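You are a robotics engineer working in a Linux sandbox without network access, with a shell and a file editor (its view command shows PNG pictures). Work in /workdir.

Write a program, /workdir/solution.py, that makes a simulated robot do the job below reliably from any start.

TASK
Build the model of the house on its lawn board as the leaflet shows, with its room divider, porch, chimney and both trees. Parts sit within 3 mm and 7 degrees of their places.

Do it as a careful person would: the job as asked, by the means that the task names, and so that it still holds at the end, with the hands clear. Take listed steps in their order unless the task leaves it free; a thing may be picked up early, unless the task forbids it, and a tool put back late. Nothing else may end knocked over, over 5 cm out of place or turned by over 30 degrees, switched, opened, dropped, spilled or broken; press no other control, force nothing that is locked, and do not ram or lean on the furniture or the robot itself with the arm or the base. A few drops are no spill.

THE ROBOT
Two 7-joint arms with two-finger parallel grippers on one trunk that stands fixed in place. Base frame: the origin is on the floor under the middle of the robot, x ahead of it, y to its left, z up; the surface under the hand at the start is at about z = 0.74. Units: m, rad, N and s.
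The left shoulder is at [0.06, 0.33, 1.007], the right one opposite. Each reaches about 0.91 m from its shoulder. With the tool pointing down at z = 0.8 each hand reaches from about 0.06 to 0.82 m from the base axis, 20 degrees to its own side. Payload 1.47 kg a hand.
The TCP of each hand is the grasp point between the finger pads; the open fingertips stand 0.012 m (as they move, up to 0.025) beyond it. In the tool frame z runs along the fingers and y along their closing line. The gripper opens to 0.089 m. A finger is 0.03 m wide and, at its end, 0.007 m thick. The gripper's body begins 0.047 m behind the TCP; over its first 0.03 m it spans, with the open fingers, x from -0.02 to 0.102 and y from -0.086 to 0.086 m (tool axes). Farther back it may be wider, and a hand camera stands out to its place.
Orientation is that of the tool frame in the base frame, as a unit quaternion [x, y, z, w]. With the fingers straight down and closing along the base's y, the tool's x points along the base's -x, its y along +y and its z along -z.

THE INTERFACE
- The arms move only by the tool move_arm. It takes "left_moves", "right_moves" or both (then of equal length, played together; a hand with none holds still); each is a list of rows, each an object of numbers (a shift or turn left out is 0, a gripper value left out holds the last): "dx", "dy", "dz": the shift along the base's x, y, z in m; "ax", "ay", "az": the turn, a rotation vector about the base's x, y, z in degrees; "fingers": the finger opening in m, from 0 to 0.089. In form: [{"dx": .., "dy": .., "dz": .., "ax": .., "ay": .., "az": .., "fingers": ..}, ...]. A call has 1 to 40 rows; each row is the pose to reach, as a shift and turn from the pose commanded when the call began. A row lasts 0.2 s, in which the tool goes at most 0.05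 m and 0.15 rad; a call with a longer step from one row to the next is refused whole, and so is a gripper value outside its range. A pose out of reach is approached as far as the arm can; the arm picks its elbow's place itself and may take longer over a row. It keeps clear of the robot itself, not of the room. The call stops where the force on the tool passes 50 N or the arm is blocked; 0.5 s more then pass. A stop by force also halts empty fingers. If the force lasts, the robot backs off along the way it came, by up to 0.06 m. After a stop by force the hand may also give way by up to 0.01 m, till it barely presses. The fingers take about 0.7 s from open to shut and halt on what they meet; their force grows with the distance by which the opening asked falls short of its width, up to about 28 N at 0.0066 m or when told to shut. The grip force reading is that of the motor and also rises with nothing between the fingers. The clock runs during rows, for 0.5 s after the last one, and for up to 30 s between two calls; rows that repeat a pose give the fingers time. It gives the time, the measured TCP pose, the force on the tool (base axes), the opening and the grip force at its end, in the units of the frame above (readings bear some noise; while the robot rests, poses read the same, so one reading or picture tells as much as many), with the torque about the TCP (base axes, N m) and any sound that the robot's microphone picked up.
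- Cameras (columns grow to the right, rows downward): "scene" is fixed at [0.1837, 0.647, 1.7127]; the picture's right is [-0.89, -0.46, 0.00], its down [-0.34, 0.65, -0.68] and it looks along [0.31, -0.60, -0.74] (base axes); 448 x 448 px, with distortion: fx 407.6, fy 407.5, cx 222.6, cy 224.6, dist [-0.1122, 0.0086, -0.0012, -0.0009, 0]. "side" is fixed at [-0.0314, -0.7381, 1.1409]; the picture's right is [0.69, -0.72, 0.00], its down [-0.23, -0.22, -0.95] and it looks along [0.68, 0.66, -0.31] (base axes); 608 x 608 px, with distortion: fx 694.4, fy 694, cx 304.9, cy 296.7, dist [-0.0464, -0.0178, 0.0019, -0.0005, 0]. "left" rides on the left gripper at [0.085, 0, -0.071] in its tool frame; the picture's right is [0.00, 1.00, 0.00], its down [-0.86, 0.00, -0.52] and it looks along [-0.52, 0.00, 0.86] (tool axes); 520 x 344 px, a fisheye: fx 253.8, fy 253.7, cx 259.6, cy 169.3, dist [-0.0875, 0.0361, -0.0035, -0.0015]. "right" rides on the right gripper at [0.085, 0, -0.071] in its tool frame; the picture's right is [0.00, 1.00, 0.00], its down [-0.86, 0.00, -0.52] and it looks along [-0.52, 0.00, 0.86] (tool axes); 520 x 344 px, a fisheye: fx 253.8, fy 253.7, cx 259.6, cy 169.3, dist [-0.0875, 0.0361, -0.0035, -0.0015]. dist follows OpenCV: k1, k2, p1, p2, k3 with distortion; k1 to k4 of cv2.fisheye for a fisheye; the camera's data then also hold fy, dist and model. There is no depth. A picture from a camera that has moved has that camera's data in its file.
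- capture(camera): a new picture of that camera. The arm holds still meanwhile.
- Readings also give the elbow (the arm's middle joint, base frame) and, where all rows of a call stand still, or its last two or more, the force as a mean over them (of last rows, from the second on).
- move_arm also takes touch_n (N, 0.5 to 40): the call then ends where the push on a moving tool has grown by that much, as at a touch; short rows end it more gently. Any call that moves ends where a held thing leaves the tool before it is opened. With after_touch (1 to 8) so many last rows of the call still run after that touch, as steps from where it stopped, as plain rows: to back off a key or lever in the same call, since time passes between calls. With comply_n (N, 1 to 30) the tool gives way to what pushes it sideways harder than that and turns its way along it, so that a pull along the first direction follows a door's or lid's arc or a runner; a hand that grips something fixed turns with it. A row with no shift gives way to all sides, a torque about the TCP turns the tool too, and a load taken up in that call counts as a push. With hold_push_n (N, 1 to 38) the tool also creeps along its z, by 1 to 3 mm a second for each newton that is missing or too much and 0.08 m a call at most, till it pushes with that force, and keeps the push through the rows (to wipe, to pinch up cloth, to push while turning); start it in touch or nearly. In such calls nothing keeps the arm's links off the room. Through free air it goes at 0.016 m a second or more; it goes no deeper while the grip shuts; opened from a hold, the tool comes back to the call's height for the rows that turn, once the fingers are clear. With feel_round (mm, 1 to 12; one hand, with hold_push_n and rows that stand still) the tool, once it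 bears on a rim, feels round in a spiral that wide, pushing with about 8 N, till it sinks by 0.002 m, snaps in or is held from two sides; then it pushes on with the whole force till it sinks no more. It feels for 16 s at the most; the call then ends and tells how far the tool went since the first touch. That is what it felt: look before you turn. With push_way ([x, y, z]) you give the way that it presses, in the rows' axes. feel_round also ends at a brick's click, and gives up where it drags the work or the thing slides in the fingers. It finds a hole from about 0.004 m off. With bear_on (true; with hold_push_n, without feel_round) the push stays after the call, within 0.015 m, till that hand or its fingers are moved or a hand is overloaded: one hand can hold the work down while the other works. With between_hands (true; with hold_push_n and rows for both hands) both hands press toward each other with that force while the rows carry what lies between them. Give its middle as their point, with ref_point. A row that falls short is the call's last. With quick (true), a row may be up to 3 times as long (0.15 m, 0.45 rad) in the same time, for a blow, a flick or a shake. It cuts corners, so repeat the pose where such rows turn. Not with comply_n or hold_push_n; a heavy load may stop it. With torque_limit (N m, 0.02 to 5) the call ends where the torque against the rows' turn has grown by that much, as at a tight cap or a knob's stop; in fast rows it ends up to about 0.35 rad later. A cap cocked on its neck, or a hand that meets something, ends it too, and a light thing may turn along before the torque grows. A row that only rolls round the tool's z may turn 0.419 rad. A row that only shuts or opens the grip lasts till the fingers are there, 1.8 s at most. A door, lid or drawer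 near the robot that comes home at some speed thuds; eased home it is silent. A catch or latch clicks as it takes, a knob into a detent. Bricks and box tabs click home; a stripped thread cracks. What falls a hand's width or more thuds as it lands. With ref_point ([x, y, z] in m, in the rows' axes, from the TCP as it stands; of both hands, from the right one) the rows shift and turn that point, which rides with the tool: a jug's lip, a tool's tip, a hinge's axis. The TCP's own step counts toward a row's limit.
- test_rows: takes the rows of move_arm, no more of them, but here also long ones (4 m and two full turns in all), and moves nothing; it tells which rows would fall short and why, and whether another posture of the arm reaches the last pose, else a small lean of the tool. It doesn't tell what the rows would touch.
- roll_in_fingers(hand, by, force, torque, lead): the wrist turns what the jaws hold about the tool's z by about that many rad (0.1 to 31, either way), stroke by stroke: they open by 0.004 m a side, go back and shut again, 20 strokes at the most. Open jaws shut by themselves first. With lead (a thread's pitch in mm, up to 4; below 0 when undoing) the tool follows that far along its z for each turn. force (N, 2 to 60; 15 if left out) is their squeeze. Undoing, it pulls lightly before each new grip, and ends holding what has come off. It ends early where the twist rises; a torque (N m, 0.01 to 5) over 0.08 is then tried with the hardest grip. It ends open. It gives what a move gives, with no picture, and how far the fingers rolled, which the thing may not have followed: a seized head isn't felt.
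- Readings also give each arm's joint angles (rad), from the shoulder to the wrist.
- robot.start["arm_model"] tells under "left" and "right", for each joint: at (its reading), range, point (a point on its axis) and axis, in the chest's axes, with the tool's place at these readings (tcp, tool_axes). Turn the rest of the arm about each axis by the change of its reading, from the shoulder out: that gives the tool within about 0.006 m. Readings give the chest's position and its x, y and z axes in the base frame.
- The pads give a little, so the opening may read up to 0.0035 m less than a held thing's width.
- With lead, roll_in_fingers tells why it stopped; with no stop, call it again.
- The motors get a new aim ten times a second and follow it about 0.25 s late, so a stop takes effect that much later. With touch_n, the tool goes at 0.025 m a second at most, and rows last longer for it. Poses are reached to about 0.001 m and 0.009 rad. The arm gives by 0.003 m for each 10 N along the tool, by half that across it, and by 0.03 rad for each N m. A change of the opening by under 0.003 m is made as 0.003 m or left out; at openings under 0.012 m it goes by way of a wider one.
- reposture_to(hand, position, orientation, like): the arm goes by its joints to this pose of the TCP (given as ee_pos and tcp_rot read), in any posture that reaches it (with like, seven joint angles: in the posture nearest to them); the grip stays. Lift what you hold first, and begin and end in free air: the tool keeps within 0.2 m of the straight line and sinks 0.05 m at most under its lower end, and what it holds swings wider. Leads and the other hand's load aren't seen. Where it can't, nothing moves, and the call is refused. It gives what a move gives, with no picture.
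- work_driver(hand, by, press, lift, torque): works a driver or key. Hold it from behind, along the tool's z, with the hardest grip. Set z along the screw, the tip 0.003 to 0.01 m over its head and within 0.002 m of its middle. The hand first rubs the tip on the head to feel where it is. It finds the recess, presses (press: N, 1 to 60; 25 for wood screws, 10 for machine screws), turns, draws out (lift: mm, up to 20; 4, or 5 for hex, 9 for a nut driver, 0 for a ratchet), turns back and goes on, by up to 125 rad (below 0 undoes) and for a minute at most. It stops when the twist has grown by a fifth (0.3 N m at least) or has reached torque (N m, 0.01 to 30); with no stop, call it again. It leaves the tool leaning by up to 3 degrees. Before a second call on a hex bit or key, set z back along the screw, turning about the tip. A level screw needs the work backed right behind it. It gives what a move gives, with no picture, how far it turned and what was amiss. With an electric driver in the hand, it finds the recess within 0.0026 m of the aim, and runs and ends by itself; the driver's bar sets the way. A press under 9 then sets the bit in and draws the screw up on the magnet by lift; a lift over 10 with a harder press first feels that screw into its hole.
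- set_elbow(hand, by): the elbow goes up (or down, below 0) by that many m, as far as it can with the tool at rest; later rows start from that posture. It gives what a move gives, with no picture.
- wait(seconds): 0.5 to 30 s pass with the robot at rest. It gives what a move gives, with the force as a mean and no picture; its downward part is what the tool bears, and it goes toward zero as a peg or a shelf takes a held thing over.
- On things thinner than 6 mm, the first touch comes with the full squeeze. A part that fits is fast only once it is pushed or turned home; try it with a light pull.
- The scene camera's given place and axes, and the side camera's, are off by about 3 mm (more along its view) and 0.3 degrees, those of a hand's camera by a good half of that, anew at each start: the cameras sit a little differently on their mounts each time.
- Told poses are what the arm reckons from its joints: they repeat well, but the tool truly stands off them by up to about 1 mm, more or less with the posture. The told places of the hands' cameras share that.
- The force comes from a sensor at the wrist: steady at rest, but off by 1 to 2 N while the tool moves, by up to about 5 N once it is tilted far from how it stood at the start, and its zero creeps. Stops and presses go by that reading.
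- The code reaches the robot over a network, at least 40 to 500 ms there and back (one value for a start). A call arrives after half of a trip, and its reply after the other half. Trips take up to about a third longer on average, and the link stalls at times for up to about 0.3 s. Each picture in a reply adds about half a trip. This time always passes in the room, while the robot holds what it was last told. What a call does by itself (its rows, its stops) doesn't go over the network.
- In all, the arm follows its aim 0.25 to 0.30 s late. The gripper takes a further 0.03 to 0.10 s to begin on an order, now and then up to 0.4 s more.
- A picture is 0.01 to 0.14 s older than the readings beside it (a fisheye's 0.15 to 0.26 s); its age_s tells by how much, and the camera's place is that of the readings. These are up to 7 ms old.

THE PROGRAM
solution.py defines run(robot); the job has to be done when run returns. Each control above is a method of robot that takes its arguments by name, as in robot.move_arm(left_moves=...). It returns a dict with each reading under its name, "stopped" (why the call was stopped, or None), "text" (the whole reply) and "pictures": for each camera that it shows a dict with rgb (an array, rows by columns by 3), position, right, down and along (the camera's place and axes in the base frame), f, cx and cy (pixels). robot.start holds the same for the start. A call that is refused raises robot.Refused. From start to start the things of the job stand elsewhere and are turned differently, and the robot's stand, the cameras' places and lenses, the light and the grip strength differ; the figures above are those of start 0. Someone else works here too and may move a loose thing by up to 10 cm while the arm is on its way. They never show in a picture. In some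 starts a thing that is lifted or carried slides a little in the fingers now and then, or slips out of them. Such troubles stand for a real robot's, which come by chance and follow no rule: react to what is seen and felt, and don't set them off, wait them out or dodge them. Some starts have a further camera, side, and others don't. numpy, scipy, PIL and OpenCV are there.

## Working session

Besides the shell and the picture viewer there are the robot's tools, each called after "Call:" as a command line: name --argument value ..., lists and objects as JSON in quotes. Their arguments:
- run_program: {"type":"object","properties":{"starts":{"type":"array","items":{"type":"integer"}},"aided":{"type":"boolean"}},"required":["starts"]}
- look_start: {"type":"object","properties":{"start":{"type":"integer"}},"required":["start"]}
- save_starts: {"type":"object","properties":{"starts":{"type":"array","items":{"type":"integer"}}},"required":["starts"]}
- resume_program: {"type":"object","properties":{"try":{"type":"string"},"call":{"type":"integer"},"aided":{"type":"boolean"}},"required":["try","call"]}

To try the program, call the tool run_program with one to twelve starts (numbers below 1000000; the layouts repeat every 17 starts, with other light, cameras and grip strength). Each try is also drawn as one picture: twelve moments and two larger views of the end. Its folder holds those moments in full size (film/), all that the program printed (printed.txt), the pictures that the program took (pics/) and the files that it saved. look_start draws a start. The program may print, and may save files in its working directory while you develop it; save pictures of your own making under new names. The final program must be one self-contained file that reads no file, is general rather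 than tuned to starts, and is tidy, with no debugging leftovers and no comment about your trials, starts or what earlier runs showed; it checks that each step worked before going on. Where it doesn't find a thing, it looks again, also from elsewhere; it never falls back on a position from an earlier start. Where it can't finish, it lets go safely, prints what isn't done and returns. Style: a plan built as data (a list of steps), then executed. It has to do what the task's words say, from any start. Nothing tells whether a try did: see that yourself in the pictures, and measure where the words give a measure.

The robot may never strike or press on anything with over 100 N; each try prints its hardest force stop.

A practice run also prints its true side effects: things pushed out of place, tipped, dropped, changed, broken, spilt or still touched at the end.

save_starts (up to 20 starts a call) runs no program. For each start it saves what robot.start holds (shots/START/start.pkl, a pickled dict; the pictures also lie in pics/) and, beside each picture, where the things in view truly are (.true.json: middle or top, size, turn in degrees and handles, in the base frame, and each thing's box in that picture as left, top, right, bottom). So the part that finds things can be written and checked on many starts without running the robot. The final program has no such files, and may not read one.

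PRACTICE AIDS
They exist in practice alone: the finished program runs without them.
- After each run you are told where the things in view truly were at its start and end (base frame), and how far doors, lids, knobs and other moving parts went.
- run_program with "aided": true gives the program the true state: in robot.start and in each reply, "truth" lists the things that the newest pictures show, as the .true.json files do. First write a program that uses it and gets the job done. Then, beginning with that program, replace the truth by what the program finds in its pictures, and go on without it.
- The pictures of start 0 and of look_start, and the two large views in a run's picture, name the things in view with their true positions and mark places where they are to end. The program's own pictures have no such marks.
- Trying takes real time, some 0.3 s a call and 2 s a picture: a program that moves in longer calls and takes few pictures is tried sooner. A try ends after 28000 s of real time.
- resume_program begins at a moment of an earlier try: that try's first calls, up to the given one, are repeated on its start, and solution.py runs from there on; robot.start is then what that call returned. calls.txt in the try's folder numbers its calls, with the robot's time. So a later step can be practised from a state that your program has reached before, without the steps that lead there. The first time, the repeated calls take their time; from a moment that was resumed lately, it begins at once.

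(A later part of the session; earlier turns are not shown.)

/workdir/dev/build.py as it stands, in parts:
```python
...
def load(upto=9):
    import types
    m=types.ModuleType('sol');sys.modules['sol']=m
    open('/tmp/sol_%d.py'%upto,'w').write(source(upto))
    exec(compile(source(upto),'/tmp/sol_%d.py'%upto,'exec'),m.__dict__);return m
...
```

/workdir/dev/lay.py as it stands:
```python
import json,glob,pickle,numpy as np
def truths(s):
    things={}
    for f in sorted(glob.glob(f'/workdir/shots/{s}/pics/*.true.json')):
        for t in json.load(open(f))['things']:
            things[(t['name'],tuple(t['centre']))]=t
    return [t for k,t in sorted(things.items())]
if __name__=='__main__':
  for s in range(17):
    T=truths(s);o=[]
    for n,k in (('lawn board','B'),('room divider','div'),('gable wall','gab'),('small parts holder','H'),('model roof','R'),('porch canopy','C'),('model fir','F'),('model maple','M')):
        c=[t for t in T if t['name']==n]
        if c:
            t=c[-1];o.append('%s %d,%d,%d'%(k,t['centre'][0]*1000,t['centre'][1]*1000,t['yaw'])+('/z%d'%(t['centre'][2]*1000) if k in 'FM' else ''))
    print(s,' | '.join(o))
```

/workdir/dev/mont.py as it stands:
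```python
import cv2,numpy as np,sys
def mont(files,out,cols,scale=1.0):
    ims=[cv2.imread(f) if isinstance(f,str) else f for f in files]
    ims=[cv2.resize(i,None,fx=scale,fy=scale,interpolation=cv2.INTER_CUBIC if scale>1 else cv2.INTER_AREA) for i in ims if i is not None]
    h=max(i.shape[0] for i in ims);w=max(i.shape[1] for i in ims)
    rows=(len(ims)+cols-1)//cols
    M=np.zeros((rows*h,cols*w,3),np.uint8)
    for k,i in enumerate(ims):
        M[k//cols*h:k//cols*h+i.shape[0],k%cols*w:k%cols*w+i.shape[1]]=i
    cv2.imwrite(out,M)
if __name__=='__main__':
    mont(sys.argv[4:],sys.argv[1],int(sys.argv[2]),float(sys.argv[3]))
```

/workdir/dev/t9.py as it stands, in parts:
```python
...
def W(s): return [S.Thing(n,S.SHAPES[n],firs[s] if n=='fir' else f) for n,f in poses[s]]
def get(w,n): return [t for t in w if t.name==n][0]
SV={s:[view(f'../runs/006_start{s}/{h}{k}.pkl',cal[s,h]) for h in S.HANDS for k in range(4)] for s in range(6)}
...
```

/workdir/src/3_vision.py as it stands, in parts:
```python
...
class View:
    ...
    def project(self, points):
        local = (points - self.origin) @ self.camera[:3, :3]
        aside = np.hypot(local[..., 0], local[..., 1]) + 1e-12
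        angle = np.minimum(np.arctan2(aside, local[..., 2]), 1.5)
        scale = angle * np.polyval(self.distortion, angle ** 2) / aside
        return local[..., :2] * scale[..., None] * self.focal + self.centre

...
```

```bash
cd /workdir; cat dev/build.py; cat dev/vis.py; cat dev/t9.py; cat dev/t12.py
```

```text
import glob,sys
def source(upto=9,extra=()):
    return ''.join(open(f).read() for f in sorted(glob.glob('/workdir/src/[0-9]_*.py')) if int(f.split('/')[-1][0])<=upto)+''.join('\n\n'+open(f).read() for f in extra)
def load(upto=9):
    import types
    m=types.ModuleType('sol');sys.modules['sol']=m
    open('/tmp/sol_%d.py'%upto,'w').write(source(upto))
    exec(compile(source(upto),'/tmp/sol_%d.py'%upto,'exec'),m.__dict__);return m
if __name__=='__main__':
    open('/workdir/solution.py','w').write(source(9,sys.argv[1:]))
import build,pickle,numpy as np,cv2,functools
from mont import mont
from lay import truths
np.set_printoptions(precision=3,suppress=True,linewidth=200)
S=build.load(3)
_init=S.Shape.__init__
def _i(self,solids,**k):
    _init(self,solids,**k);self.solids=solids
S.Shape.__init__=_i
fs=functools.lru_cache(None)(S.finger_shape);gs=functools.lru_cache(None)(S.gripper_shade)
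def grey_of(v):
    g=np.stack(np.meshgrid(np.linspace(.45,.85,15),np.linspace(-.55,.55,30),[.74]),-1).reshape(-1,3)
    p=v.project(g);ok=v.shows(p,15)&(p[:,1]<200)
    c=v.colours(p[ok][None])[0]
    t=np.log(c[:,[0,2]]+6)-np.log(c[:,1:2]+6);m=np.zeros(2)
    for r in (0.25,0.1,0.05):
        ok=(np.abs(t-m).max(1)<r)&(c[:,1]>60)
        if ok.sum()<3: return np.array([140.,140,140])
        m=np.median(t[ok],0)
    return np.median(c[ok],0)
def view(f,corr=np.eye(4),grey=None,hand=None):
    d=pickle.load(open(f,'rb'));p=d['pic'];l=d['last']
    h=hand or min(S.HANDS,key=lambda h:np.linalg.norm(np.array(l[h+'_ee_pos'])-p['position']))
    v=S.View(p,corr);v.table=0.74;v.hand=h
    v.tool=S.pose(l[h+'_ee_pos'],S.Rotation.from_quat(l[h+'_tcp_rot']).as_matrix());w=round(l[h+'_grip_width'],4)
    v.gripper=[S.Thing('fingers',fs(w),v.tool),S.Thing('knuckles',gs(w),v.tool)];v.w=w
    v.grey=grey_of(v) if grey is None else grey
    v.last=l;v.truth=d['rep'].get('truth')
    return v
NAMES={'lawn board':'board','room divider':'divider','doorway wall':'doorway wall','window wall':'window wall','gable wall':'gable','model door':'door','porch column':'column','model fir':'fir','model maple':'maple','model chimney':'chimney','porch canopy':'canopy','model roof':'roof','small parts holder':'holder'}
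def world(T):
    out=[]
    for t in T:
        k=NAMES.get(t['name'],'rack' if 'rack' in t['name'] else None)
        if k is None: continue
        sh=S.SHAPES[k];R=S.about(S.Z,t['yaw'])
        if t['tilt']>45: R=R@S.about(S.Y,t['tilt'])
        out.append(S.Thing(k,sh,S.pose(np.array(t['centre'])-R@sh.middle,R)))
    if not any(t.name=='rack' for t in out):
        d=[t for t in out if t.name=='divider']
        if d: out.append(S.Thing('rack',S.SHAPES['rack'],d[0].frame@S.pose((0,0.088,0.008))))
    else:
        r=[t for t in out if t.name=='rack'][0]
    return out
def alltruth(s):
    T={}
    for t in truths(s): T[(t['name'],tuple(t['centre']))]=t
    import glob
    for f in glob.glob(f'/workdir/runs/006_start{s}/*.pkl'):
        for t in pickle.load(open(f,'rb'))['rep'].get('truth',[]): T[(t['name'],tuple(t['centre']))]=t
    return list(T.values())
def calib(vs):
    out=[]
    for v in vs:
        g=v.gripper[:1];t=g[0].frame
        m=S.fit(g,[v],[],(3,3,3),(.15,.15,.15),pivot=v.origin,reaches=(10,6,4,2,2))
        out.append((S.inverse(v.camera)@t@S.inverse(g[0].frame)@v.camera,m));g[0].frame=t
    return out
def vec(T): return np.r_[T[:3,3]*1000,np.degrees(S.turn_vector(T[:3,:3]))]
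def paramfit(make,p,obs,free,sig=((1,1,1),(.3,.3,.3)),its=3,psig=2.0,reach=3):
    '''obs: list of (thing,[views],others)'''
    p=dict(p)
    for it in range(its):
        sh=make(p);pert=[]
        for k in free:
            q=dict(p);q[k]+=0.01;pert.append([s.corners for s in make_solids(make,q)])
        E=[]
        for i,s in enumerate(sh.solids):
            for a,b,_,_ in s.edges:
                E.append((i,np.argmin(np.abs(s.corners-a).sum(1)),np.argmin(np.abs(s.corners-b).sum(1)),a,b))
        A=np.array([e[3] for e in E]);B=np.array([e[4] for e in E])
        dA=np.array([[(c[e[0]][e[1]]-e[3])/0.01 for e in E] for c in pert]);dB=np.array([[(c[e[0]][e[2]]-e[4])/0.01 for e in E] for c in pert])
        H=np.eye(len(free))/psig**2;g=np.zeros(len(free));res=[]
        for t,vs,others in obs:
            t.shape=sh
            if not hasattr(t,'f0'): t.f0=t.frame
            t.frame=t.f0;S.fit([t],vs,others,*sig,reaches=(6,4,2))
            F=[S.find_edges(v,t,[t,*[o for o in others if o is not t]],reach) for v in vs]
            P,W,o,w,d=map(np.concatenate,zip(*F))
            if len(P)<6: continue
            L=S.apply(S.inverse(t.frame),P);sh_=np.clip(np.einsum('ned,ed->ne',L[:,None]-A,B-A)/np.sum((B-A)**2,1),0,1)
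            e=np.linalg.norm(L[:,None]-A-sh_[...,None]*(B-A),axis=2).argmin(1);a=sh_[np.arange(len(e)),e][None,:,None]
            Jp=np.einsum('knd,nd->nk',dA[:,e]*(1-a)+dB[:,e]*a,W@t.frame[:3,:3])
            Jx=np.hstack([W,np.cross(P-t.middle,W)]);w=w/(1+(o/1.2)**2)**2
            K=np.diag(1/np.r_[np.array(sig[0])*1e-3,np.radians(sig[1])]**2)
            x=np.r_[t.middle-S.apply(t.f0,sh.middle),S.turn_vector(t.frame[:3,:3]@t.f0[:3,:3].T)]
            Hxx=np.linalg.inv(Jx.T@(Jx*w[:,None])+K);Hpx=Jp.T@(Jx*w[:,None])
            H+=Jp.T@(Jp*w[:,None])-Hpx@Hxx@Hpx.T;g+=Jp.T@(w*o)-Hpx@Hxx@(Jx.T@(w*o)-K@x);res.append(np.sqrt(np.sum(w*o*o)/max(w.sum(),1e-9)))
        d=np.linalg.solve(H,g)
        for k,x in zip(free,d): p[k]+=x
    sd=np.sqrt(np.diag(np.linalg.inv(H)))
    print('rms %.2f'%np.mean(res),' '.join('%s=%.2f(%.2f)'%(k,p[k],s) for k,s in zip(free,sd)))
    return p
def make_solids(make,q):
    old=S.Shape
    class Fake:
        def __init__(s,solids,**k): s.solids=solids
    S.Shape=Fake
    try: return make(q).solids
    finally: S.Shape=old
def draw(v,group,things,box=None,scale=3,reach=3,gamma=0.7,found=True):
    im=np.clip(255*(v.image[...,::-1]/255)**gamma,0,255).astype(np.uint8)
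    pts=[]
    for t in group:
        P,W,o,w,d=S.find_edges(v,t,[*group,*[x for x in things if x not in group]],reach)
        if len(P): pts.append((v.project(P),v.project(P+W*(o/np.sum(W*W,1))[:,None]),w))
    if box is None and pts:
        a=np.vstack([p[0] for p in pts]);box=[*np.maximum(a.min(0)-12,0).astype(int),*(a.max(0)+12).astype(int)]
    if box is None: box=[0,0,520,344]
    im=im[box[1]:box[3],box[0]:box[2]]
    if scale>20: scale=scale/max(im.shape[:2])
    im=cv2.resize(im,None,fx=scale,fy=scale,interpolation=cv2.INTER_CUBIC)
    for a,b,w in pts:
        for p,q,k in zip(a,b,w):
            f=lambda p:tuple(np.round(((p-box[:2]+0.5)*scale-0.5)*16).astype(int))
            if found and k>0.15: cv2.circle(im,f(q),14,(0,255,255),-1,cv2.LINE_AA,4)
            cv2.circle(im,f(p),14,(0,0,255) if k>0.15 else (255,0,255),-1,cv2.LINE_AA,4)
    return im[::-1,::-1].copy()
from vis import *
from vis import S
cal=pickle.load(open('cal.pkl','rb'));poses=pickle.load(open('poses.pkl','rb'));firs=pickle.load(open('firs.pkl','rb'))
box,lathe,patch,bore,slot,tab,trunk,Solid,plate=S.box,S.lathe,S.patch,S.bore,S.slot,S.tab,S.trunk,S.Solid,S.plate
G0={h:np.median([view(f'../runs/006_start0/{h}{k}.pkl').grey for k in range(4)],0) for h in S.HANDS}
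def v0(run,name,hand=None):
    v=view(f'../runs/00{run}_start0/{name}.pkl',hand=hand);v.camera=v.camera@cal[0,v.hand];v.grey=G0[v.hand];return v
def W(s): return [S.Thing(n,S.SHAPES[n],firs[s] if n=='fir' else f) for n,f in poses[s]]
def get(w,n): return [t for t in w if t.name==n][0]
SV={s:[view(f'../runs/006_start{s}/{h}{k}.pkl',cal[s,h]) for h in S.HANDS for k in range(4)] for s in range(6)}
def obs(n,close=(),starts=range(6),ks=range(8)):
    o=[]
    for v in close: w=W(0);o.append((get(w,n),[v],w))
    for s in starts:
        for k in ks: w=W(s);o.append((get(w,n),[SV[s][k]],w))
    return o
if __name__=='__main__':
  def board(p):
    def sl(x,y,l,w): return patch((x-l/2,x+l/2),(y-w/2,y+w/2),'hole',3)
    so=[box((-150,150),(-100,100),(-20,0),'soil'),patch((-150,150),(-100,100),'lawn'),patch((-p['fx'],p['fx']),(p['f0'],p['f1']),'floor',2),
      patch((-p['px'],p['px']),(p['py'],p['f0']),'white',2),patch((-p['wx'],p['wx']),(-100,p['py']),'white',2),
      sl(0,p['by'],p['bl'],p['w']),sl(0,p['fy'],p['dl'],p['w']),sl(p['dx'],p['dy'],p['w'],p['dvl']),sl(p['cx'],p['cy'],p['cw'],p['cw'])]
    for s in (-1,1): so+=[sl(p['gx']*s,p['gy'],p['w'],p['gl']),sl(p['fsx']*s,p['fy'],p['fl'],p['w']),bore((p['kx']*s,p['ky']),p['kr']),bore((p['tx']*s,p['ty']),p['tr'])]
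    return S.Shape(so,spacing=.005)
  p=dict(fx=85,f0=-30,f1=80,px=40,py=-72,wx=16,by=76,bl=119.5,w=8.5,fy=-26,dl=16.5,dx=-35,dy=25,dvl=59.5,cx=50,cy=53,cw=18.5,gx=81,gy=25,gl=80.5,fsx=42.5,fl=40.5,kx=28,ky=-54,kr=5.25,tx=122,ty=-55,tr=4.25)
  paramfit(board,p,obs('board',[v0(2,n) for n in ('board_near','board_near2','board_top','board_top_l','board_top_r')],ks=(2,6)),list(p),sig=((2,2,2),(.3,.3,.3)))
  def holder(p):
    return S.Shape([box((-p['a'],p['a']),(-p['b'],p['b']),(-18,0),'wood'),slot((-56,-28),16),bore((0,-28),5.25),bore((56,-28),5.25),bore((p['x0'],p['y']),p['r']),bore((p['x1'],p['y']),p['r']),slot((56,28),18,18)],spacing=.004)
  p=dict(a=80,b=50,x0=-56,x1=0,y=28,r=4.25);paramfit(holder,p,obs('holder',[v0(2,'holder'),v0(5,'column_above')],ks=(4,7)),list(p),sig=((2,2,2),(.3,.3,1)))
  def fir(p):
    return S.Shape([trunk(4,p['z0']+1,'bark')]+[lathe([(p[f'r{i}'],p[f'z{i}']),(p[f'r{i}'],p[f'z{i}']+p[f'h{i}']),(p[f't{i}'],p[f'z{i+1}']+(i<2))],'needles') for i in range(3)],spacing=.002)
  p=dict(z0=27,z1=45,z2=61,z3=85,r0=17,r1=14,r2=10,h0=4,h1=3,h2=2,t0=9,t1=7,t2=1.5)
  o=obs('fir',[v0(2,'fir'),v0(5,'fir_above'),v0(2,'canopy')],ks=(2,3,7));paramfit(fir,p,o,[k for k in p if k!='z3'],sig=((3,3,2),(3,3,3)),its=5)
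  mont([draw(x[1][0],[x[0]],x[2],scale=520) for x in o[:3]],'../view/a.png',3)
  def roof(p):
    so=[box((-96,96),(-p['fw'],p['fw']),(48,p['top']),'slate')]
    for side in (-1,1):
        def slab(xs,ys,lo,up,c): return Solid([(x,side*y,p['z']-p['pitch']/55*y+z) for x in xs for y in ys for z in (lo,up)],c)
        so.append(slab((-96,96),(0,p['y']),0,p['t'],'slate'));so+=[slab((e*p['b0'],e*p['b1']),(0,p['by']),-p['bh'],1,'white') for e in (-1,1)]
        if side>0: so.append(slab((p['hx']-p['hw']/2,p['hx']+p['hw']/2),(p['hy']-p['hv']/2,p['hy']+p['hv']/2),p['t']-1,p['t']+.1,'hole'))
    return S.Shape(so,spacing=.004)
  p=dict(fw=5,top=63,z=46.5,pitch=36,y=66,t=6.5,b0=86,b1=89,by=62,bh=6,hx=50,hy=28,hw=20,hv=20)
  o=obs('roof',[v0(2,'roof'),v0(5,'roof_above'),v0(5,'chimney_above')],ks=(5,6))
  a=v0(5,'roof_grip');g=S.inverse(a.tool)@get(W(0),'roof').frame
  for n in ('face','edge','diag','under90','under135','under180'):
    v=v0(5,'roof_'+n,'left');l=v.last;tool=S.pose(l['right_ee_pos'],S.Rotation.from_quat(l['right_tcp_rot']).as_matrix());v.table=-1
    o.insert(0,(S.Thing('roof',S.SHAPES['roof'],tool@g),[v],[S.Thing('f',fs(0.01),tool),S.Thing('k',gs(0.01),tool)]))
  paramfit(roof,p,o,[k for k in p if k!='top'],sig=((3,3,3),(1,1,1)),its=5)
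  mont([draw(x[1][0],[x[0]],x[2],scale=780) for x in [o[k] for k in (0,2,3,4,5,6)]],'../view/b.png',2)
from t9 import *
ims=[]
def tool(v,h): l=v.last;return S.pose(l[h+'_ee_pos'],S.Rotation.from_quat(l[h+'_tcp_rot']).as_matrix())
import itertools
def show(v,h,w):
    T=tool(v,h);im=np.clip(255*(v.image[...,::-1]/255)**.6,0,255).astype(np.uint8).copy();sc=2.4
    im=cv2.resize(im,None,fx=sc,fy=sc,interpolation=cv2.INTER_CUBIC)
    for k,(lo,hi) in enumerate(S.gripper_boxes(w)):
        c=np.array(list(itertools.product(*zip(lo,hi))))
        for i in range(8):
            for j in (1,2,4):
                if not i&j:
                    p=(v.project(S.apply(T,np.linspace(c[i],c[i|j],8)))+.5)*sc-.5
                    cv2.polylines(im,[np.round(p*16).astype(np.int32)],False,[(0,0,255),(0,200,0),(255,0,0),(0,200,255),(255,0,255)][k%5],1,cv2.LINE_AA,4)
    p=(v.project(T[:3,3])*sc).astype(int);return im[max(0,p[1]-110):p[1]+330,max(0,p[0]-260):p[0]+260][::-1,::-1]
for n in ('hand_8','hand_25','hand_80'):
    v=v0(4,n,'right');print(v.last['left_grip_width'],v.last['left_ee_pos']);ims.append(show(v,'left',v.last['left_grip_width']))
for r,n,h in ((5,'roof_face','right'),(5,'roof_edge','right'),(5,'roof_diag','right')):
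    v=v0(r,n,'left');ims.append(show(v,h,v.last[h+'_grip_width']))
mont(ims,'../view/a.png',3)
```

```bash
cd /workdir; cat dev/exlib.py; python3 dev/lay.py
```

```text
import numpy as np, pickle, time, cv2
from scipy.spatial.transform import Rotation as Rot
np.set_printoptions(precision=4,suppress=True,linewidth=200)
DOWN=np.diag([-1.,1,-1])
def Rz(d): return Rot.from_euler('z',d,degrees=True).as_matrix()
def Ry(d): return Rot.from_euler('y',d,degrees=True).as_matrix()
def Rx(d): return Rot.from_euler('x',d,degrees=True).as_matrix()
class A:
    def __init__(s,robot):
        s.r=robot; s.last=robot.start; s.n=0; s.log=[]
        s.cmd={h:s.pose(h) for h in ('left','right')}
    def pose(s,h):
        return np.array(s.last[h+'_ee_pos']),Rot.from_quat(s.last[h+'_tcp_rot']).as_matrix()
    def rows(s,h,p,R=None,f=None,step=0.04,ast=0.13):
        p0,R0=s.cmd[h]
        d=np.array(p)-p0
        w=np.zeros(3) if R is None else Rot.from_matrix(R@R0.T).as_rotvec()
        n=int(max(1,np.ceil(np.linalg.norm(d)/step),np.ceil(np.linalg.norm(w)/ast)))
        rows=[]
        for i in range(1,n+1):
            a=i/n
            r=dict(zip(['dx','dy','dz','ax','ay','az'],map(float,list(d*a)+list(np.degrees(w*a)))))
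            if f is not None: r['fingers']=f
            rows.append(r)
        return rows
    def go(s,h,p=None,R=None,f=None,step=0.04,hold=0,**k):
        if p is None: p=s.cmd[h][0]
        if R is None: R=s.cmd[h][1]
        rows=s.rows(h,p,R,f,step)
        rows=rows+[rows[-1]]*hold
        s.last=s.r.move_arm(**{h+'_moves':rows[:40]},**k)
        q,Q=s.pose(h)
        extra=[l for l in s.last['text'].split('\n') if not l.startswith(('time_s','left_','right_','chest')) and 'joints allow' not in l]
        print('go',h,np.array(p),'err mm',np.round((q-p)*1000,1),'deg',np.round(Rot.from_matrix(Q@R.T).as_rotvec(degrees=True),2),'F',s.last[h+'_wrist_force'],'M',s.last[h+'_moment'],'w',s.last[h+'_grip_width'],s.last[h+'_grip_force'],'t',s.last['time_s'],[e[:150] for e in extra])
        s.cmd[h]=(np.array(p,float),R) if not (s.last['stopped'] or any('reach' in e for e in extra)) else (q,Q)
        return s.last
    def by(s,h,d,**k): return s.go(h,s.cmd[h][0]+np.array(d),**k)
    def snap(s,c,name):
        r=s.r.capture(camera=c)
        pickle.dump({'pic':r['pictures'][c],'last':{k:v for k,v in s.last.items() if k!='pictures'},'rep':{k:v for k,v in r.items() if k!='pictures'}},open(name+'.pkl','wb'))
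        cv2.imwrite(name+'.png',r['pictures'][c]['rgb'][...,::-1])
        return r
    def truth(s,c='side',names=None):
        r=s.r.capture(camera=c)
        for t in r.get('truth',[]):
            if names is None or any(n in t['name'] for n in names): print('   truth',t['name'],t['centre'],t['yaw'],t['tilt'],t['foot_top_z'])
def rotm(w):
    return Rot.from_rotvec(w).as_matrix()
class Kin:
    def __init__(s,start,h):
        m=start['arm_model'][h];C=np.array(start['chest axes']).T;c=np.array(start['chest position'])
        s.at=np.array(m['at']);s.lim=np.array(m['range']);s.sg=1 if h=='right' else -1
        s.pt=np.array(m['point'])@C.T+c;s.ax=np.array(m['axis'])@C.T;s.ax/=np.linalg.norm(s.ax,axis=1)[:,None]
        s.p=C@m['tcp']+c;s.R=C@np.array(m['tool_axes']).T
    def fk(s,q):
        R=np.eye(3);t=np.zeros(3);P=[];A=[]
        for i in range(7):
            P.append(R@s.pt[i]+t);A.append(R@s.ax[i])
            r=rotm(s.ax[i]*(q[i]-s.at[i]))
            t=t+R@(s.pt[i]-r@s.pt[i]);R=R@r
        return R@s.p+t,R@s.R,np.array(P),np.array(A)
    def ik(s,p,R,q,it=40):
        q=np.array(q,float)
        for _ in range(it):
            a,B,P,A=s.fk(q)
            e=np.r_[p-a,0.3*Rot.from_matrix(R@B.T).as_rotvec()]
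            if np.linalg.norm(e)<1e-4: break
            J=np.r_[np.cross(A,a-P).T,0.3*A.T]
            d=J.T@np.linalg.solve(J@J.T+1e-4*np.eye(6),e)
            q=np.clip(q+d*min(1,0.4/abs(d).max()),s.lim[:,0],s.lim[:,1])
        return q,np.linalg.norm(e)
    def best(s,p,R):
        az=np.arctan2(p[1]-s.pt[0][1],p[0]-s.pt[0][0])*s.sg
        c=[]
        for j7 in (-2.3,0,2.3):
          for j3 in (0,-0.6,0.6):
            q,e=s.ik(p,R,[az-j3,0.5,j3,1.4,0,1.2,j7])
            c.append((e*1000+q[2]**2+q[4]**2*.3+max(0,abs(q[6])-2.7)*10,list(q),e))
        return min(c)[1:]
def jump(s,h,p,R):
    if not hasattr(s,'kin'): s.kin={x:Kin(s.r.start if 'arm_model' in s.r.start else pickle.load(open('/workdir/shots/0/start.pkl','rb')),x) for x in ('left','right')}
    q,e=s.kin[h].best(np.array(p),R)
    t=s.last['time_s'];q0=s.last[h+'_joint angles']
    s.last=s.r.reposture_to(hand=h,position=[float(x) for x in p],orientation=[float(x) for x in Rot.from_matrix(R).as_quat()],like=[float(x) for x in q])
    P,Q=s.pose(h)
    extra=[l for l in s.last['text'].split('\n') if not l.startswith(('time_s','left_','right_','chest')) and 'joints allow' not in l]
    print('jump',h,np.array(p),'err',np.round((P-p)*1000,1),np.round(Rot.from_matrix(Q@R.T).as_rotvec(degrees=True),2),'q0',q0,'like',np.round(q,2),round(e,4),'got',s.last[h+'_joint angles'],'dt',round(s.last['time_s']-t,1),extra)
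    s.cmd[h]=(np.array(p,float),R)
A.jump=jump
0 B 630,0,-90 | div 603,296,-92 | gab 779,289,-92 | H 510,-270,-90 | R 682,-340,111 | C 476,26,-96 | F 441,-135,-34/z755 | M 464,-421,47/z772
1 div 631,398,-73 | gab 799,450,-73 | H 550,-195,-98 | R 751,-282,0 | C 519,153,-103 | F 508,151,-34/z765 | M 614,-138,-164/z772
2 B 680,50,-90 | div 629,394,-120 | gab 781,306,-120 | H 572,-201,-89 | R 739,-332,-100 | C 520,-38,-116 | F 521,-30,173/z765 | M 515,-390,32/z772
3 B 630,-50,-90 | div 659,250,-86 | gab 835,261,-86 | H 499,-322,-95 | R 657,-404,-97 | C 470,-107,-97 | F 464,25,6/z755 | M 480,-81,-83/z782
4 B 680,0,-90 | div 688,281,-86 | gab 864,293,-86 | H 560,-270,-90 | R 730,-299,-93 | C 517,139,68 | F 556,39,8/z755 | M 468,-327,37/z772
5 B 680,50,-90 | div 694,403,-124 | gab 840,304,-124 | H 550,-211,-91 | R 728,-295,-116 | C 522,-64,111 | F 553,-375,-23/z755 | M 530,62,138/z772
6 B 630,-50,-90 | div 485,236,-91 | gab 661,232,-91 | H 481,-335,-91 | R 676,-332,-166 | C 472,35,23 | F 428,-43,-114/z755 | M 548,-488,-69/z772
7 B 630,50,-90 | div 582,362,-104 | gab 752,318,-104 | H 508,-231,-91 | R 676,-307,-70 | C 472,71,103 | F 474,-351,-169/z758 | M 781,-104,-101/z772
8 B 580,50,-90 | div 503,373,-97 | gab 678,353,-97 | H 453,-208,-87 | R 621,-230,-85 | C 428,-50,-98 | F 384,68,165/z755 | M 481,-207,-87/z782
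9 div 673,219,-86 | gab 849,232,-86 | H 538,-304,-89 | R 701,-357,88 | C 514,-140,-110 | F 505,-153,-171/z765 | M 520,-451,141/z772
10 B 580,-50,-90 | div 605,295,-123 | gab 751,198,-123 | H 437,-335,-95 | R 635,-349,58 | C 406,-72,-4 | F 438,17,47/z755 | M 491,-493,-89/z772
11 B 530,50,-90 | div 407,376,-90 | gab 583,377,-90 | H 408,-206,-95 | R 565,-231,-101 | C 358,-31,-84 | F 368,62,90/z755 | M 411,-361,59/z772
12 B 630,-100,-90 | div 609,206,-103 | gab 781,166,-103 | H 487,-366,-96 | R 666,-421,-2 | C 479,-150,-88 | F 440,-472,-142/z755 | M 770,-275,85/z772
13 B 630,-100,-90 | div 556,161,-91 | gab 732,159,-91 | H 519,-382,-91 | R 678,-427,-88 | C 460,-17,-99 | F 445,-252,-97/z755 | M 498,-512,128/z772
14 B 730,50,-90 | div 593,361,-91 | gab 769,358,-91 | H 595,-210,-84 | R 779,-299,-101 | C 552,33,-49 | F 555,-351,-86/z755 | M 622,-208,-84/z782
15 B 730,0,-90 | div 602,258,-69 | gab 767,321,-69 | H 622,-325,-95 | R 763,-301,-91 | C 569,-69,-78 | F 570,44,-15/z755 | M 535,-77,-176/z772
16 B 530,0,-90 | div 456,285,-80 | gab 630,315,-80 | H 419,-257,-80 | R 585,-367,-102 | C 358,39,-127 | F 394,-381,117/z755 | M 391,-132,103/z772
```

View /workdir/start0/pics/000_scene.png

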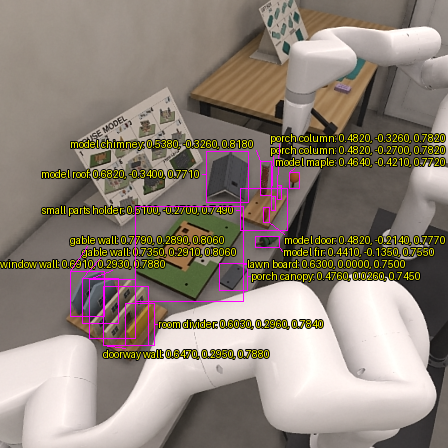

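```bash
cd /workdir/dev; sed -i 's/S.trunk/S.post/' t9.py; python3 t12.py
```

```text
0.0072 [0.4566, 0.1052, 1.0506]
0.0249 [0.4571, 0.1048, 1.0504]
0.0796 [0.4566, 0.1049, 1.0505]
```

View /workdir/view/a.png

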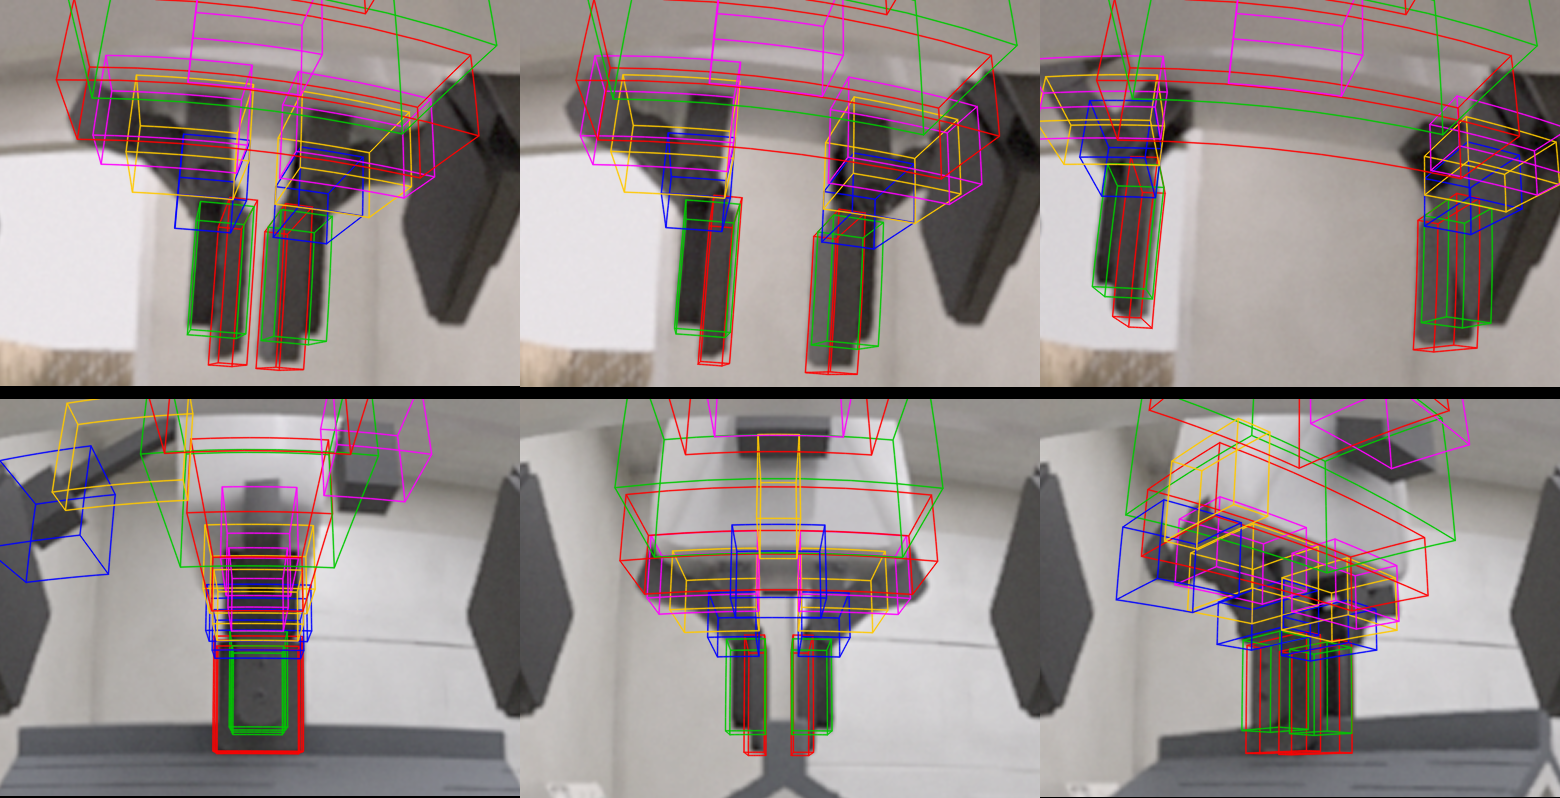

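```bash
cd /workdir; grep -l "Search" dev/*.py; cat dev/t8.py; ls runs/006_start0 runs/006_start0/pics | head -60; cat runs/006_start0/pics/$(ls runs/006_start0/pics | grep json | tail -1); df -h /workdir | tail -1; du -sh runs
```

```text
dev/t8.py
from vis import *
import time
cal=pickle.load(open('cal.pkl','rb'));poses=pickle.load(open('poses.pkl','rb'))
def lying(sh,tilt,z):
    R=S.about(S.Y,tilt);return S.pose((0,0,z-(sh.hull@R.T)[:,2].min()),R)
firs={}
for s in range(6):
    V=[view(f'../runs/006_start{s}/{h}{k}.pkl',cal[s,h]) for h in S.HANDS for k in (1,2,3)]
    T=[S.Thing(n,S.SHAPES[n],f) for n,f in poses[s]];W=[];o=[]
    for n in ('board','divider','holder','roof','canopy','maple','fir'):
        t0=time.time();t=S.Thing(n,S.SHAPES[n]);se=S.Search([t],V,W)
        z={'board':.76,'divider':.75,'holder':.758}.get(n,.74)
        rests=np.array([lying(t.shape,101,.74),lying(t.shape,101,.75)] if n=='fir' else [S.pose((0,0,z))]+([S.pose((0,0,.75))] if n=='maple' else []))
        b=se.improve(se.guesses(rests,1500),(12,12,0),(0,0,12));t.frame=b[0];g=se.rate(b[:1])[:,0]
        m=S.fit([t],V,W,(5,5,2),(2,2,5));W.append(t)
        tr=[x for x in T if x.name==n][0]
        o.append('%s g%d/%d s%.2f d%.1f a%.0f t%.1f'%(n,g[0],g[1],m.support,np.linalg.norm(t.middle-tr.middle)*1000,S.gap(t.frame,tr.frame)[1],time.time()-t0))
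        if n=='divider': W+=[x for x in T if x.name in('rack','gable','window wall','doorway wall')]
        if n=='holder': W+=[x for x in T if x.name in('door','column','chimney')]
        if n=='fir': firs[s]=t.frame
    print(s,o)
pickle.dump(firs,open('firs.pkl','wb'))
runs/006_start0:
calls.txt
film
film.png
left0.pkl
left0.png
left1.pkl
left1.png
left2.pkl
left2.png
left3.pkl
left3.png
pics
printed.txt
right0.pkl
right0.png
right1.pkl
right1.png
right2.pkl
right2.png
right3.pkl
right3.png
solution.py

runs/006_start0/pics:
000_left.json
000_left.png
000_right.json
000_right.png
000_scene.json
000_scene.png
000_side.json
000_side.png
005_left.json
005_left.png
008_left.json
008_left.png
010_left.json
010_left.png
012_left.json
012_left.png
016_right.json
016_right.png
019_right.json
019_right.png
021_right.json
021_right.png
024_right.json
024_right.png
{"position": [0.3345, -0.0999, 1.089], "right": [0.0032, 1.0, -0.0008], "down": [0.8549, -0.0023, 0.5188], "along": [0.5188, -0.0023, -0.8549], "f": 253.8, "cx": 259.6, "cy": 169.3, "fy": 253.7, "dist": [-0.0875, 0.0361, -0.0035, -0.0015], "model": "fisheye", "age_s": 0.185}/dev/vda        252G  1.7G   80G   2% /
193M	runs
```

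```bash
cd /workdir; cat dev/t7.py | head -50; cat dev/mont.py; head -30 runs/006_start0/calls.txt | cut -c1-200; python3 - <<'E'
import pickle,numpy as np
s=pickle.load(open('shots/0/start.pkl','rb'))
print(s.keys());m=s['arm_model']['left']
for k,v in m.items(): print(k,v)
print({k:v for k,v in s['pictures']['left'].items() if k!='rgb'})
E
```

```text
from vis import *
cal={};data={k:[] for k in S.COLOURS};poses={}
for s in range(6):
    W=world(alltruth(s));V=[]
    for h in S.HANDS:
        vs=[view(f'../runs/006_start{s}/{h}{k}.pkl') for k in range(4)]
        m=np.median([vec(x[0]) for x in calib(vs)],0);cal[s,h]=S.pose(m[:3]/1000,S.turn(np.radians(m[3:])))
        for v in vs: v.camera=v.camera@cal[s,h]
        V+=vs
    o=[]
    for t in W:
        if t.name=='rack': t.frame=[x for x in W if x.name=='divider'][0].frame@S.pose((0,0.088,0.008))
        m=S.fit([t],V,W,(2,2,1),(.3,.3,1.5),reaches=(4,3,2));o.append('%s %.2f'%(t.name,m.support))
    print(s,o);poses[s]=[(t.name,t.frame) for t in W]
    for v in V:
        rays,ok,_=v.maps();sh=ok.shape
        d,c,n=v.cast(rays.reshape(-1,3),W);P=v.origin+rays.reshape(-1,3)*d[:,None]
        b=[t for t in W if t.name=='board'][0].frame[:3,3]
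        c[(c==0)&((np.abs(P[:,0]-b[0])>0.18)|(np.abs(P[:,1]-b[1])>0.5))]=-1
        c[(c==S.BLACK)&(np.arange(len(c))//sh[1]>140)]=-1
        c=c.reshape(sh);small=cv2.resize(v.image,None,fx=.5,fy=.5,interpolation=cv2.INTER_AREA);T=v.tints(small)
        for i,k in enumerate(S.COLOURS):
            m=cv2.erode(((c==i)&ok).astype(np.uint8),np.ones((3,3) if k not in('hole','bark','pane') else (2,2)))>0
            if m.any(): data[k].append(T[m][np.random.permutation(m.sum())[:400]])
pickle.dump(cal,open('cal.pkl','wb'));pickle.dump(poses,open('poses.pkl','wb'))
for k,v in data.items():
    if v:
        v=np.vstack(v);q=np.percentile(v,[5,50,95],axis=0);print('%-8s'%k,len(v),'med',q[1].round(2),'5%',q[0].round(2),'95%',q[2].round(2),'corr',np.corrcoef(v.T)[2,:2].round(1))
import cv2,numpy as np,sys
def mont(files,out,cols,scale=1.0):
    ims=[cv2.imread(f) if isinstance(f,str) else f for f in files]
    ims=[cv2.resize(i,None,fx=scale,fy=scale,interpolation=cv2.INTER_CUBIC if scale>1 else cv2.INTER_AREA) for i in ims if i is not None]
    h=max(i.shape[0] for i in ims);w=max(i.shape[1] for i in ims)
    rows=(len(ims)+cols-1)//cols
    M=np.zeros((rows*h,cols*w,3),np.uint8)
    for k,i in enumerate(ims):
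        M[k//cols*h:k//cols*h+i.shape[0],k%cols*w:k%cols*w+i.shape[1]]=i
    cv2.imwrite(out,M)
if __name__=='__main__':
    mont(sys.argv[4:],sys.argv[1],int(sys.argv[2]),float(sys.argv[3]))
1 6.5 s reposture_to
2 8.6 s reposture_to
3 9.7 s move_arm
4 9.9 s capture
5 12.2 s move_arm
6 12.4 s capture
7 14.9 s move_arm
8 15.1 s capture
9 17.2 s move_arm
10 17.4 s capture
11 19.8 s move_arm
12 21.0 s move_arm
13 21.2 s capture
14 23.4 s move_arm
15 23.6 s capture
16 26.2 s move_arm
17 26.4 s capture
18 28.5 s move_arm
19 28.7 s capture
20 31.7 s move_arm
dict_keys(['stopped', 'text', 'time_s', 'left_ee_pos', 'left_tcp_rot', 'left_wrist_force', 'left_moment', 'left_grip_width', 'left_grip_force', 'left_joint angles', 'left_elbow', 'right_ee_pos', 'right_tcp_rot', 'right_wrist_force', 'right_moment', 'right_grip_width', 'right_grip_force', 'right_joint angles', 'right_elbow', 'chest position', 'chest axes', 'pictures', 'arm_model'])
at [-0.41452, 0.13177, -0.22916, 1.73433, 0.02932, 1.27985, 2.49128]
range [[-3.05433, 3.05433], [-2.02458, 2.05949], [-3.05433, 3.05433], [-0.05236, 3.15905], [-3.05433, 3.05433], [-1.65806, 3.10669], [-3.05433, 3.05433]]
point [[0.06, 0.33, 0.0], [0.06, 0.33, 0.0], [0.0953, 0.3455, 0.2905], [0.1368, 0.3768, 0.2837], [0.417, 0.5871, 0.2594], [0.417, 0.5871, 0.2594], [0.4773, 0.6332, 0.1623]]
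axis [[0.0, 0.0, -1.0], [-0.4027, 0.9153, 0.0], [-0.1203, -0.0529, -0.9913], [-0.5983, 0.8007, 0.0299], [-0.762, -0.5802, 0.2877], [-0.6053, 0.796, 0.0018], [0.0019, -0.0009, 1.0]]
slides [False, False, False, False, False, False, False]
tcp [0.4771, 0.6333, 0.0125]
tool_axes [[-1.0, 0.0, 0.0019], [0.0, 1.0, 0.0009], [-0.0019, 0.0009, -1.0]]
{'position': array([0.3922, 0.633 , 1.0894]), 'right': array([1.e-04, 1.e+00, 6.e-04]), 'down': array([ 8.564e-01, -3.000e-04,  5.163e-01]), 'along': array([ 5.163e-01,  5.000e-04, -8.564e-01]), 'f': 253.8, 'cx': 259.6, 'cy': 169.3, 'fy': 253.7, 'dist': array([-0.0875,  0.0361, -0.0035, -0.0015]), 'model': 'fisheye', 'age_s': 0.242}
```

```bash
cd /workdir; grep -rh "out of reach" runs/*/printed.txt | head -3 | cut -c1-600; python3 - <<'E'
import sys;sys.path.insert(0,'dev')
import os;os.chdir('dev')
from t9 import *
ims=[]
for s in range(6):
    r=get(W(s),'roof')
    for k in (5,6):
        v=SV[s][k];p=v.project(r.middle).astype(int)
        im=np.clip(255*(v.image[...,::-1]/255)**.7,0,255).astype(np.uint8)
        im=cv2.copyMakeBorder(im,100,100,100,100,cv2.BORDER_CONSTANT)[p[1]:p[1]+200,p[0]:p[0]+200][::-1,::-1]
        ims.append(cv2.resize(im,None,fx=1.6,fy=1.6,interpolation=cv2.INTER_CUBIC))
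mont(ims,'../view/a.png',4)
E
```

```text
left hand out of reach, approached as far as the arm can: row 5 (row 5: joint 7 at its end (1 is at the shoulder); short by 0.002 m and 0.14 rad)
go right [0.65 0.   0.9 ] err mm [ -4.1  -0.8 -22.9] deg [-0.   -0.11 -0.23] F [-0.5, -0.2, 0.1] M [0.01, -0.08, -0.01] w 0.0 22.3 None t 70.6 ['right hand out of reach, approached as far as the arm can: row 3 (row 3: joint 1 at its end (1 is at the shoulder); short by 0.024 m and 0.0 rad)']
```

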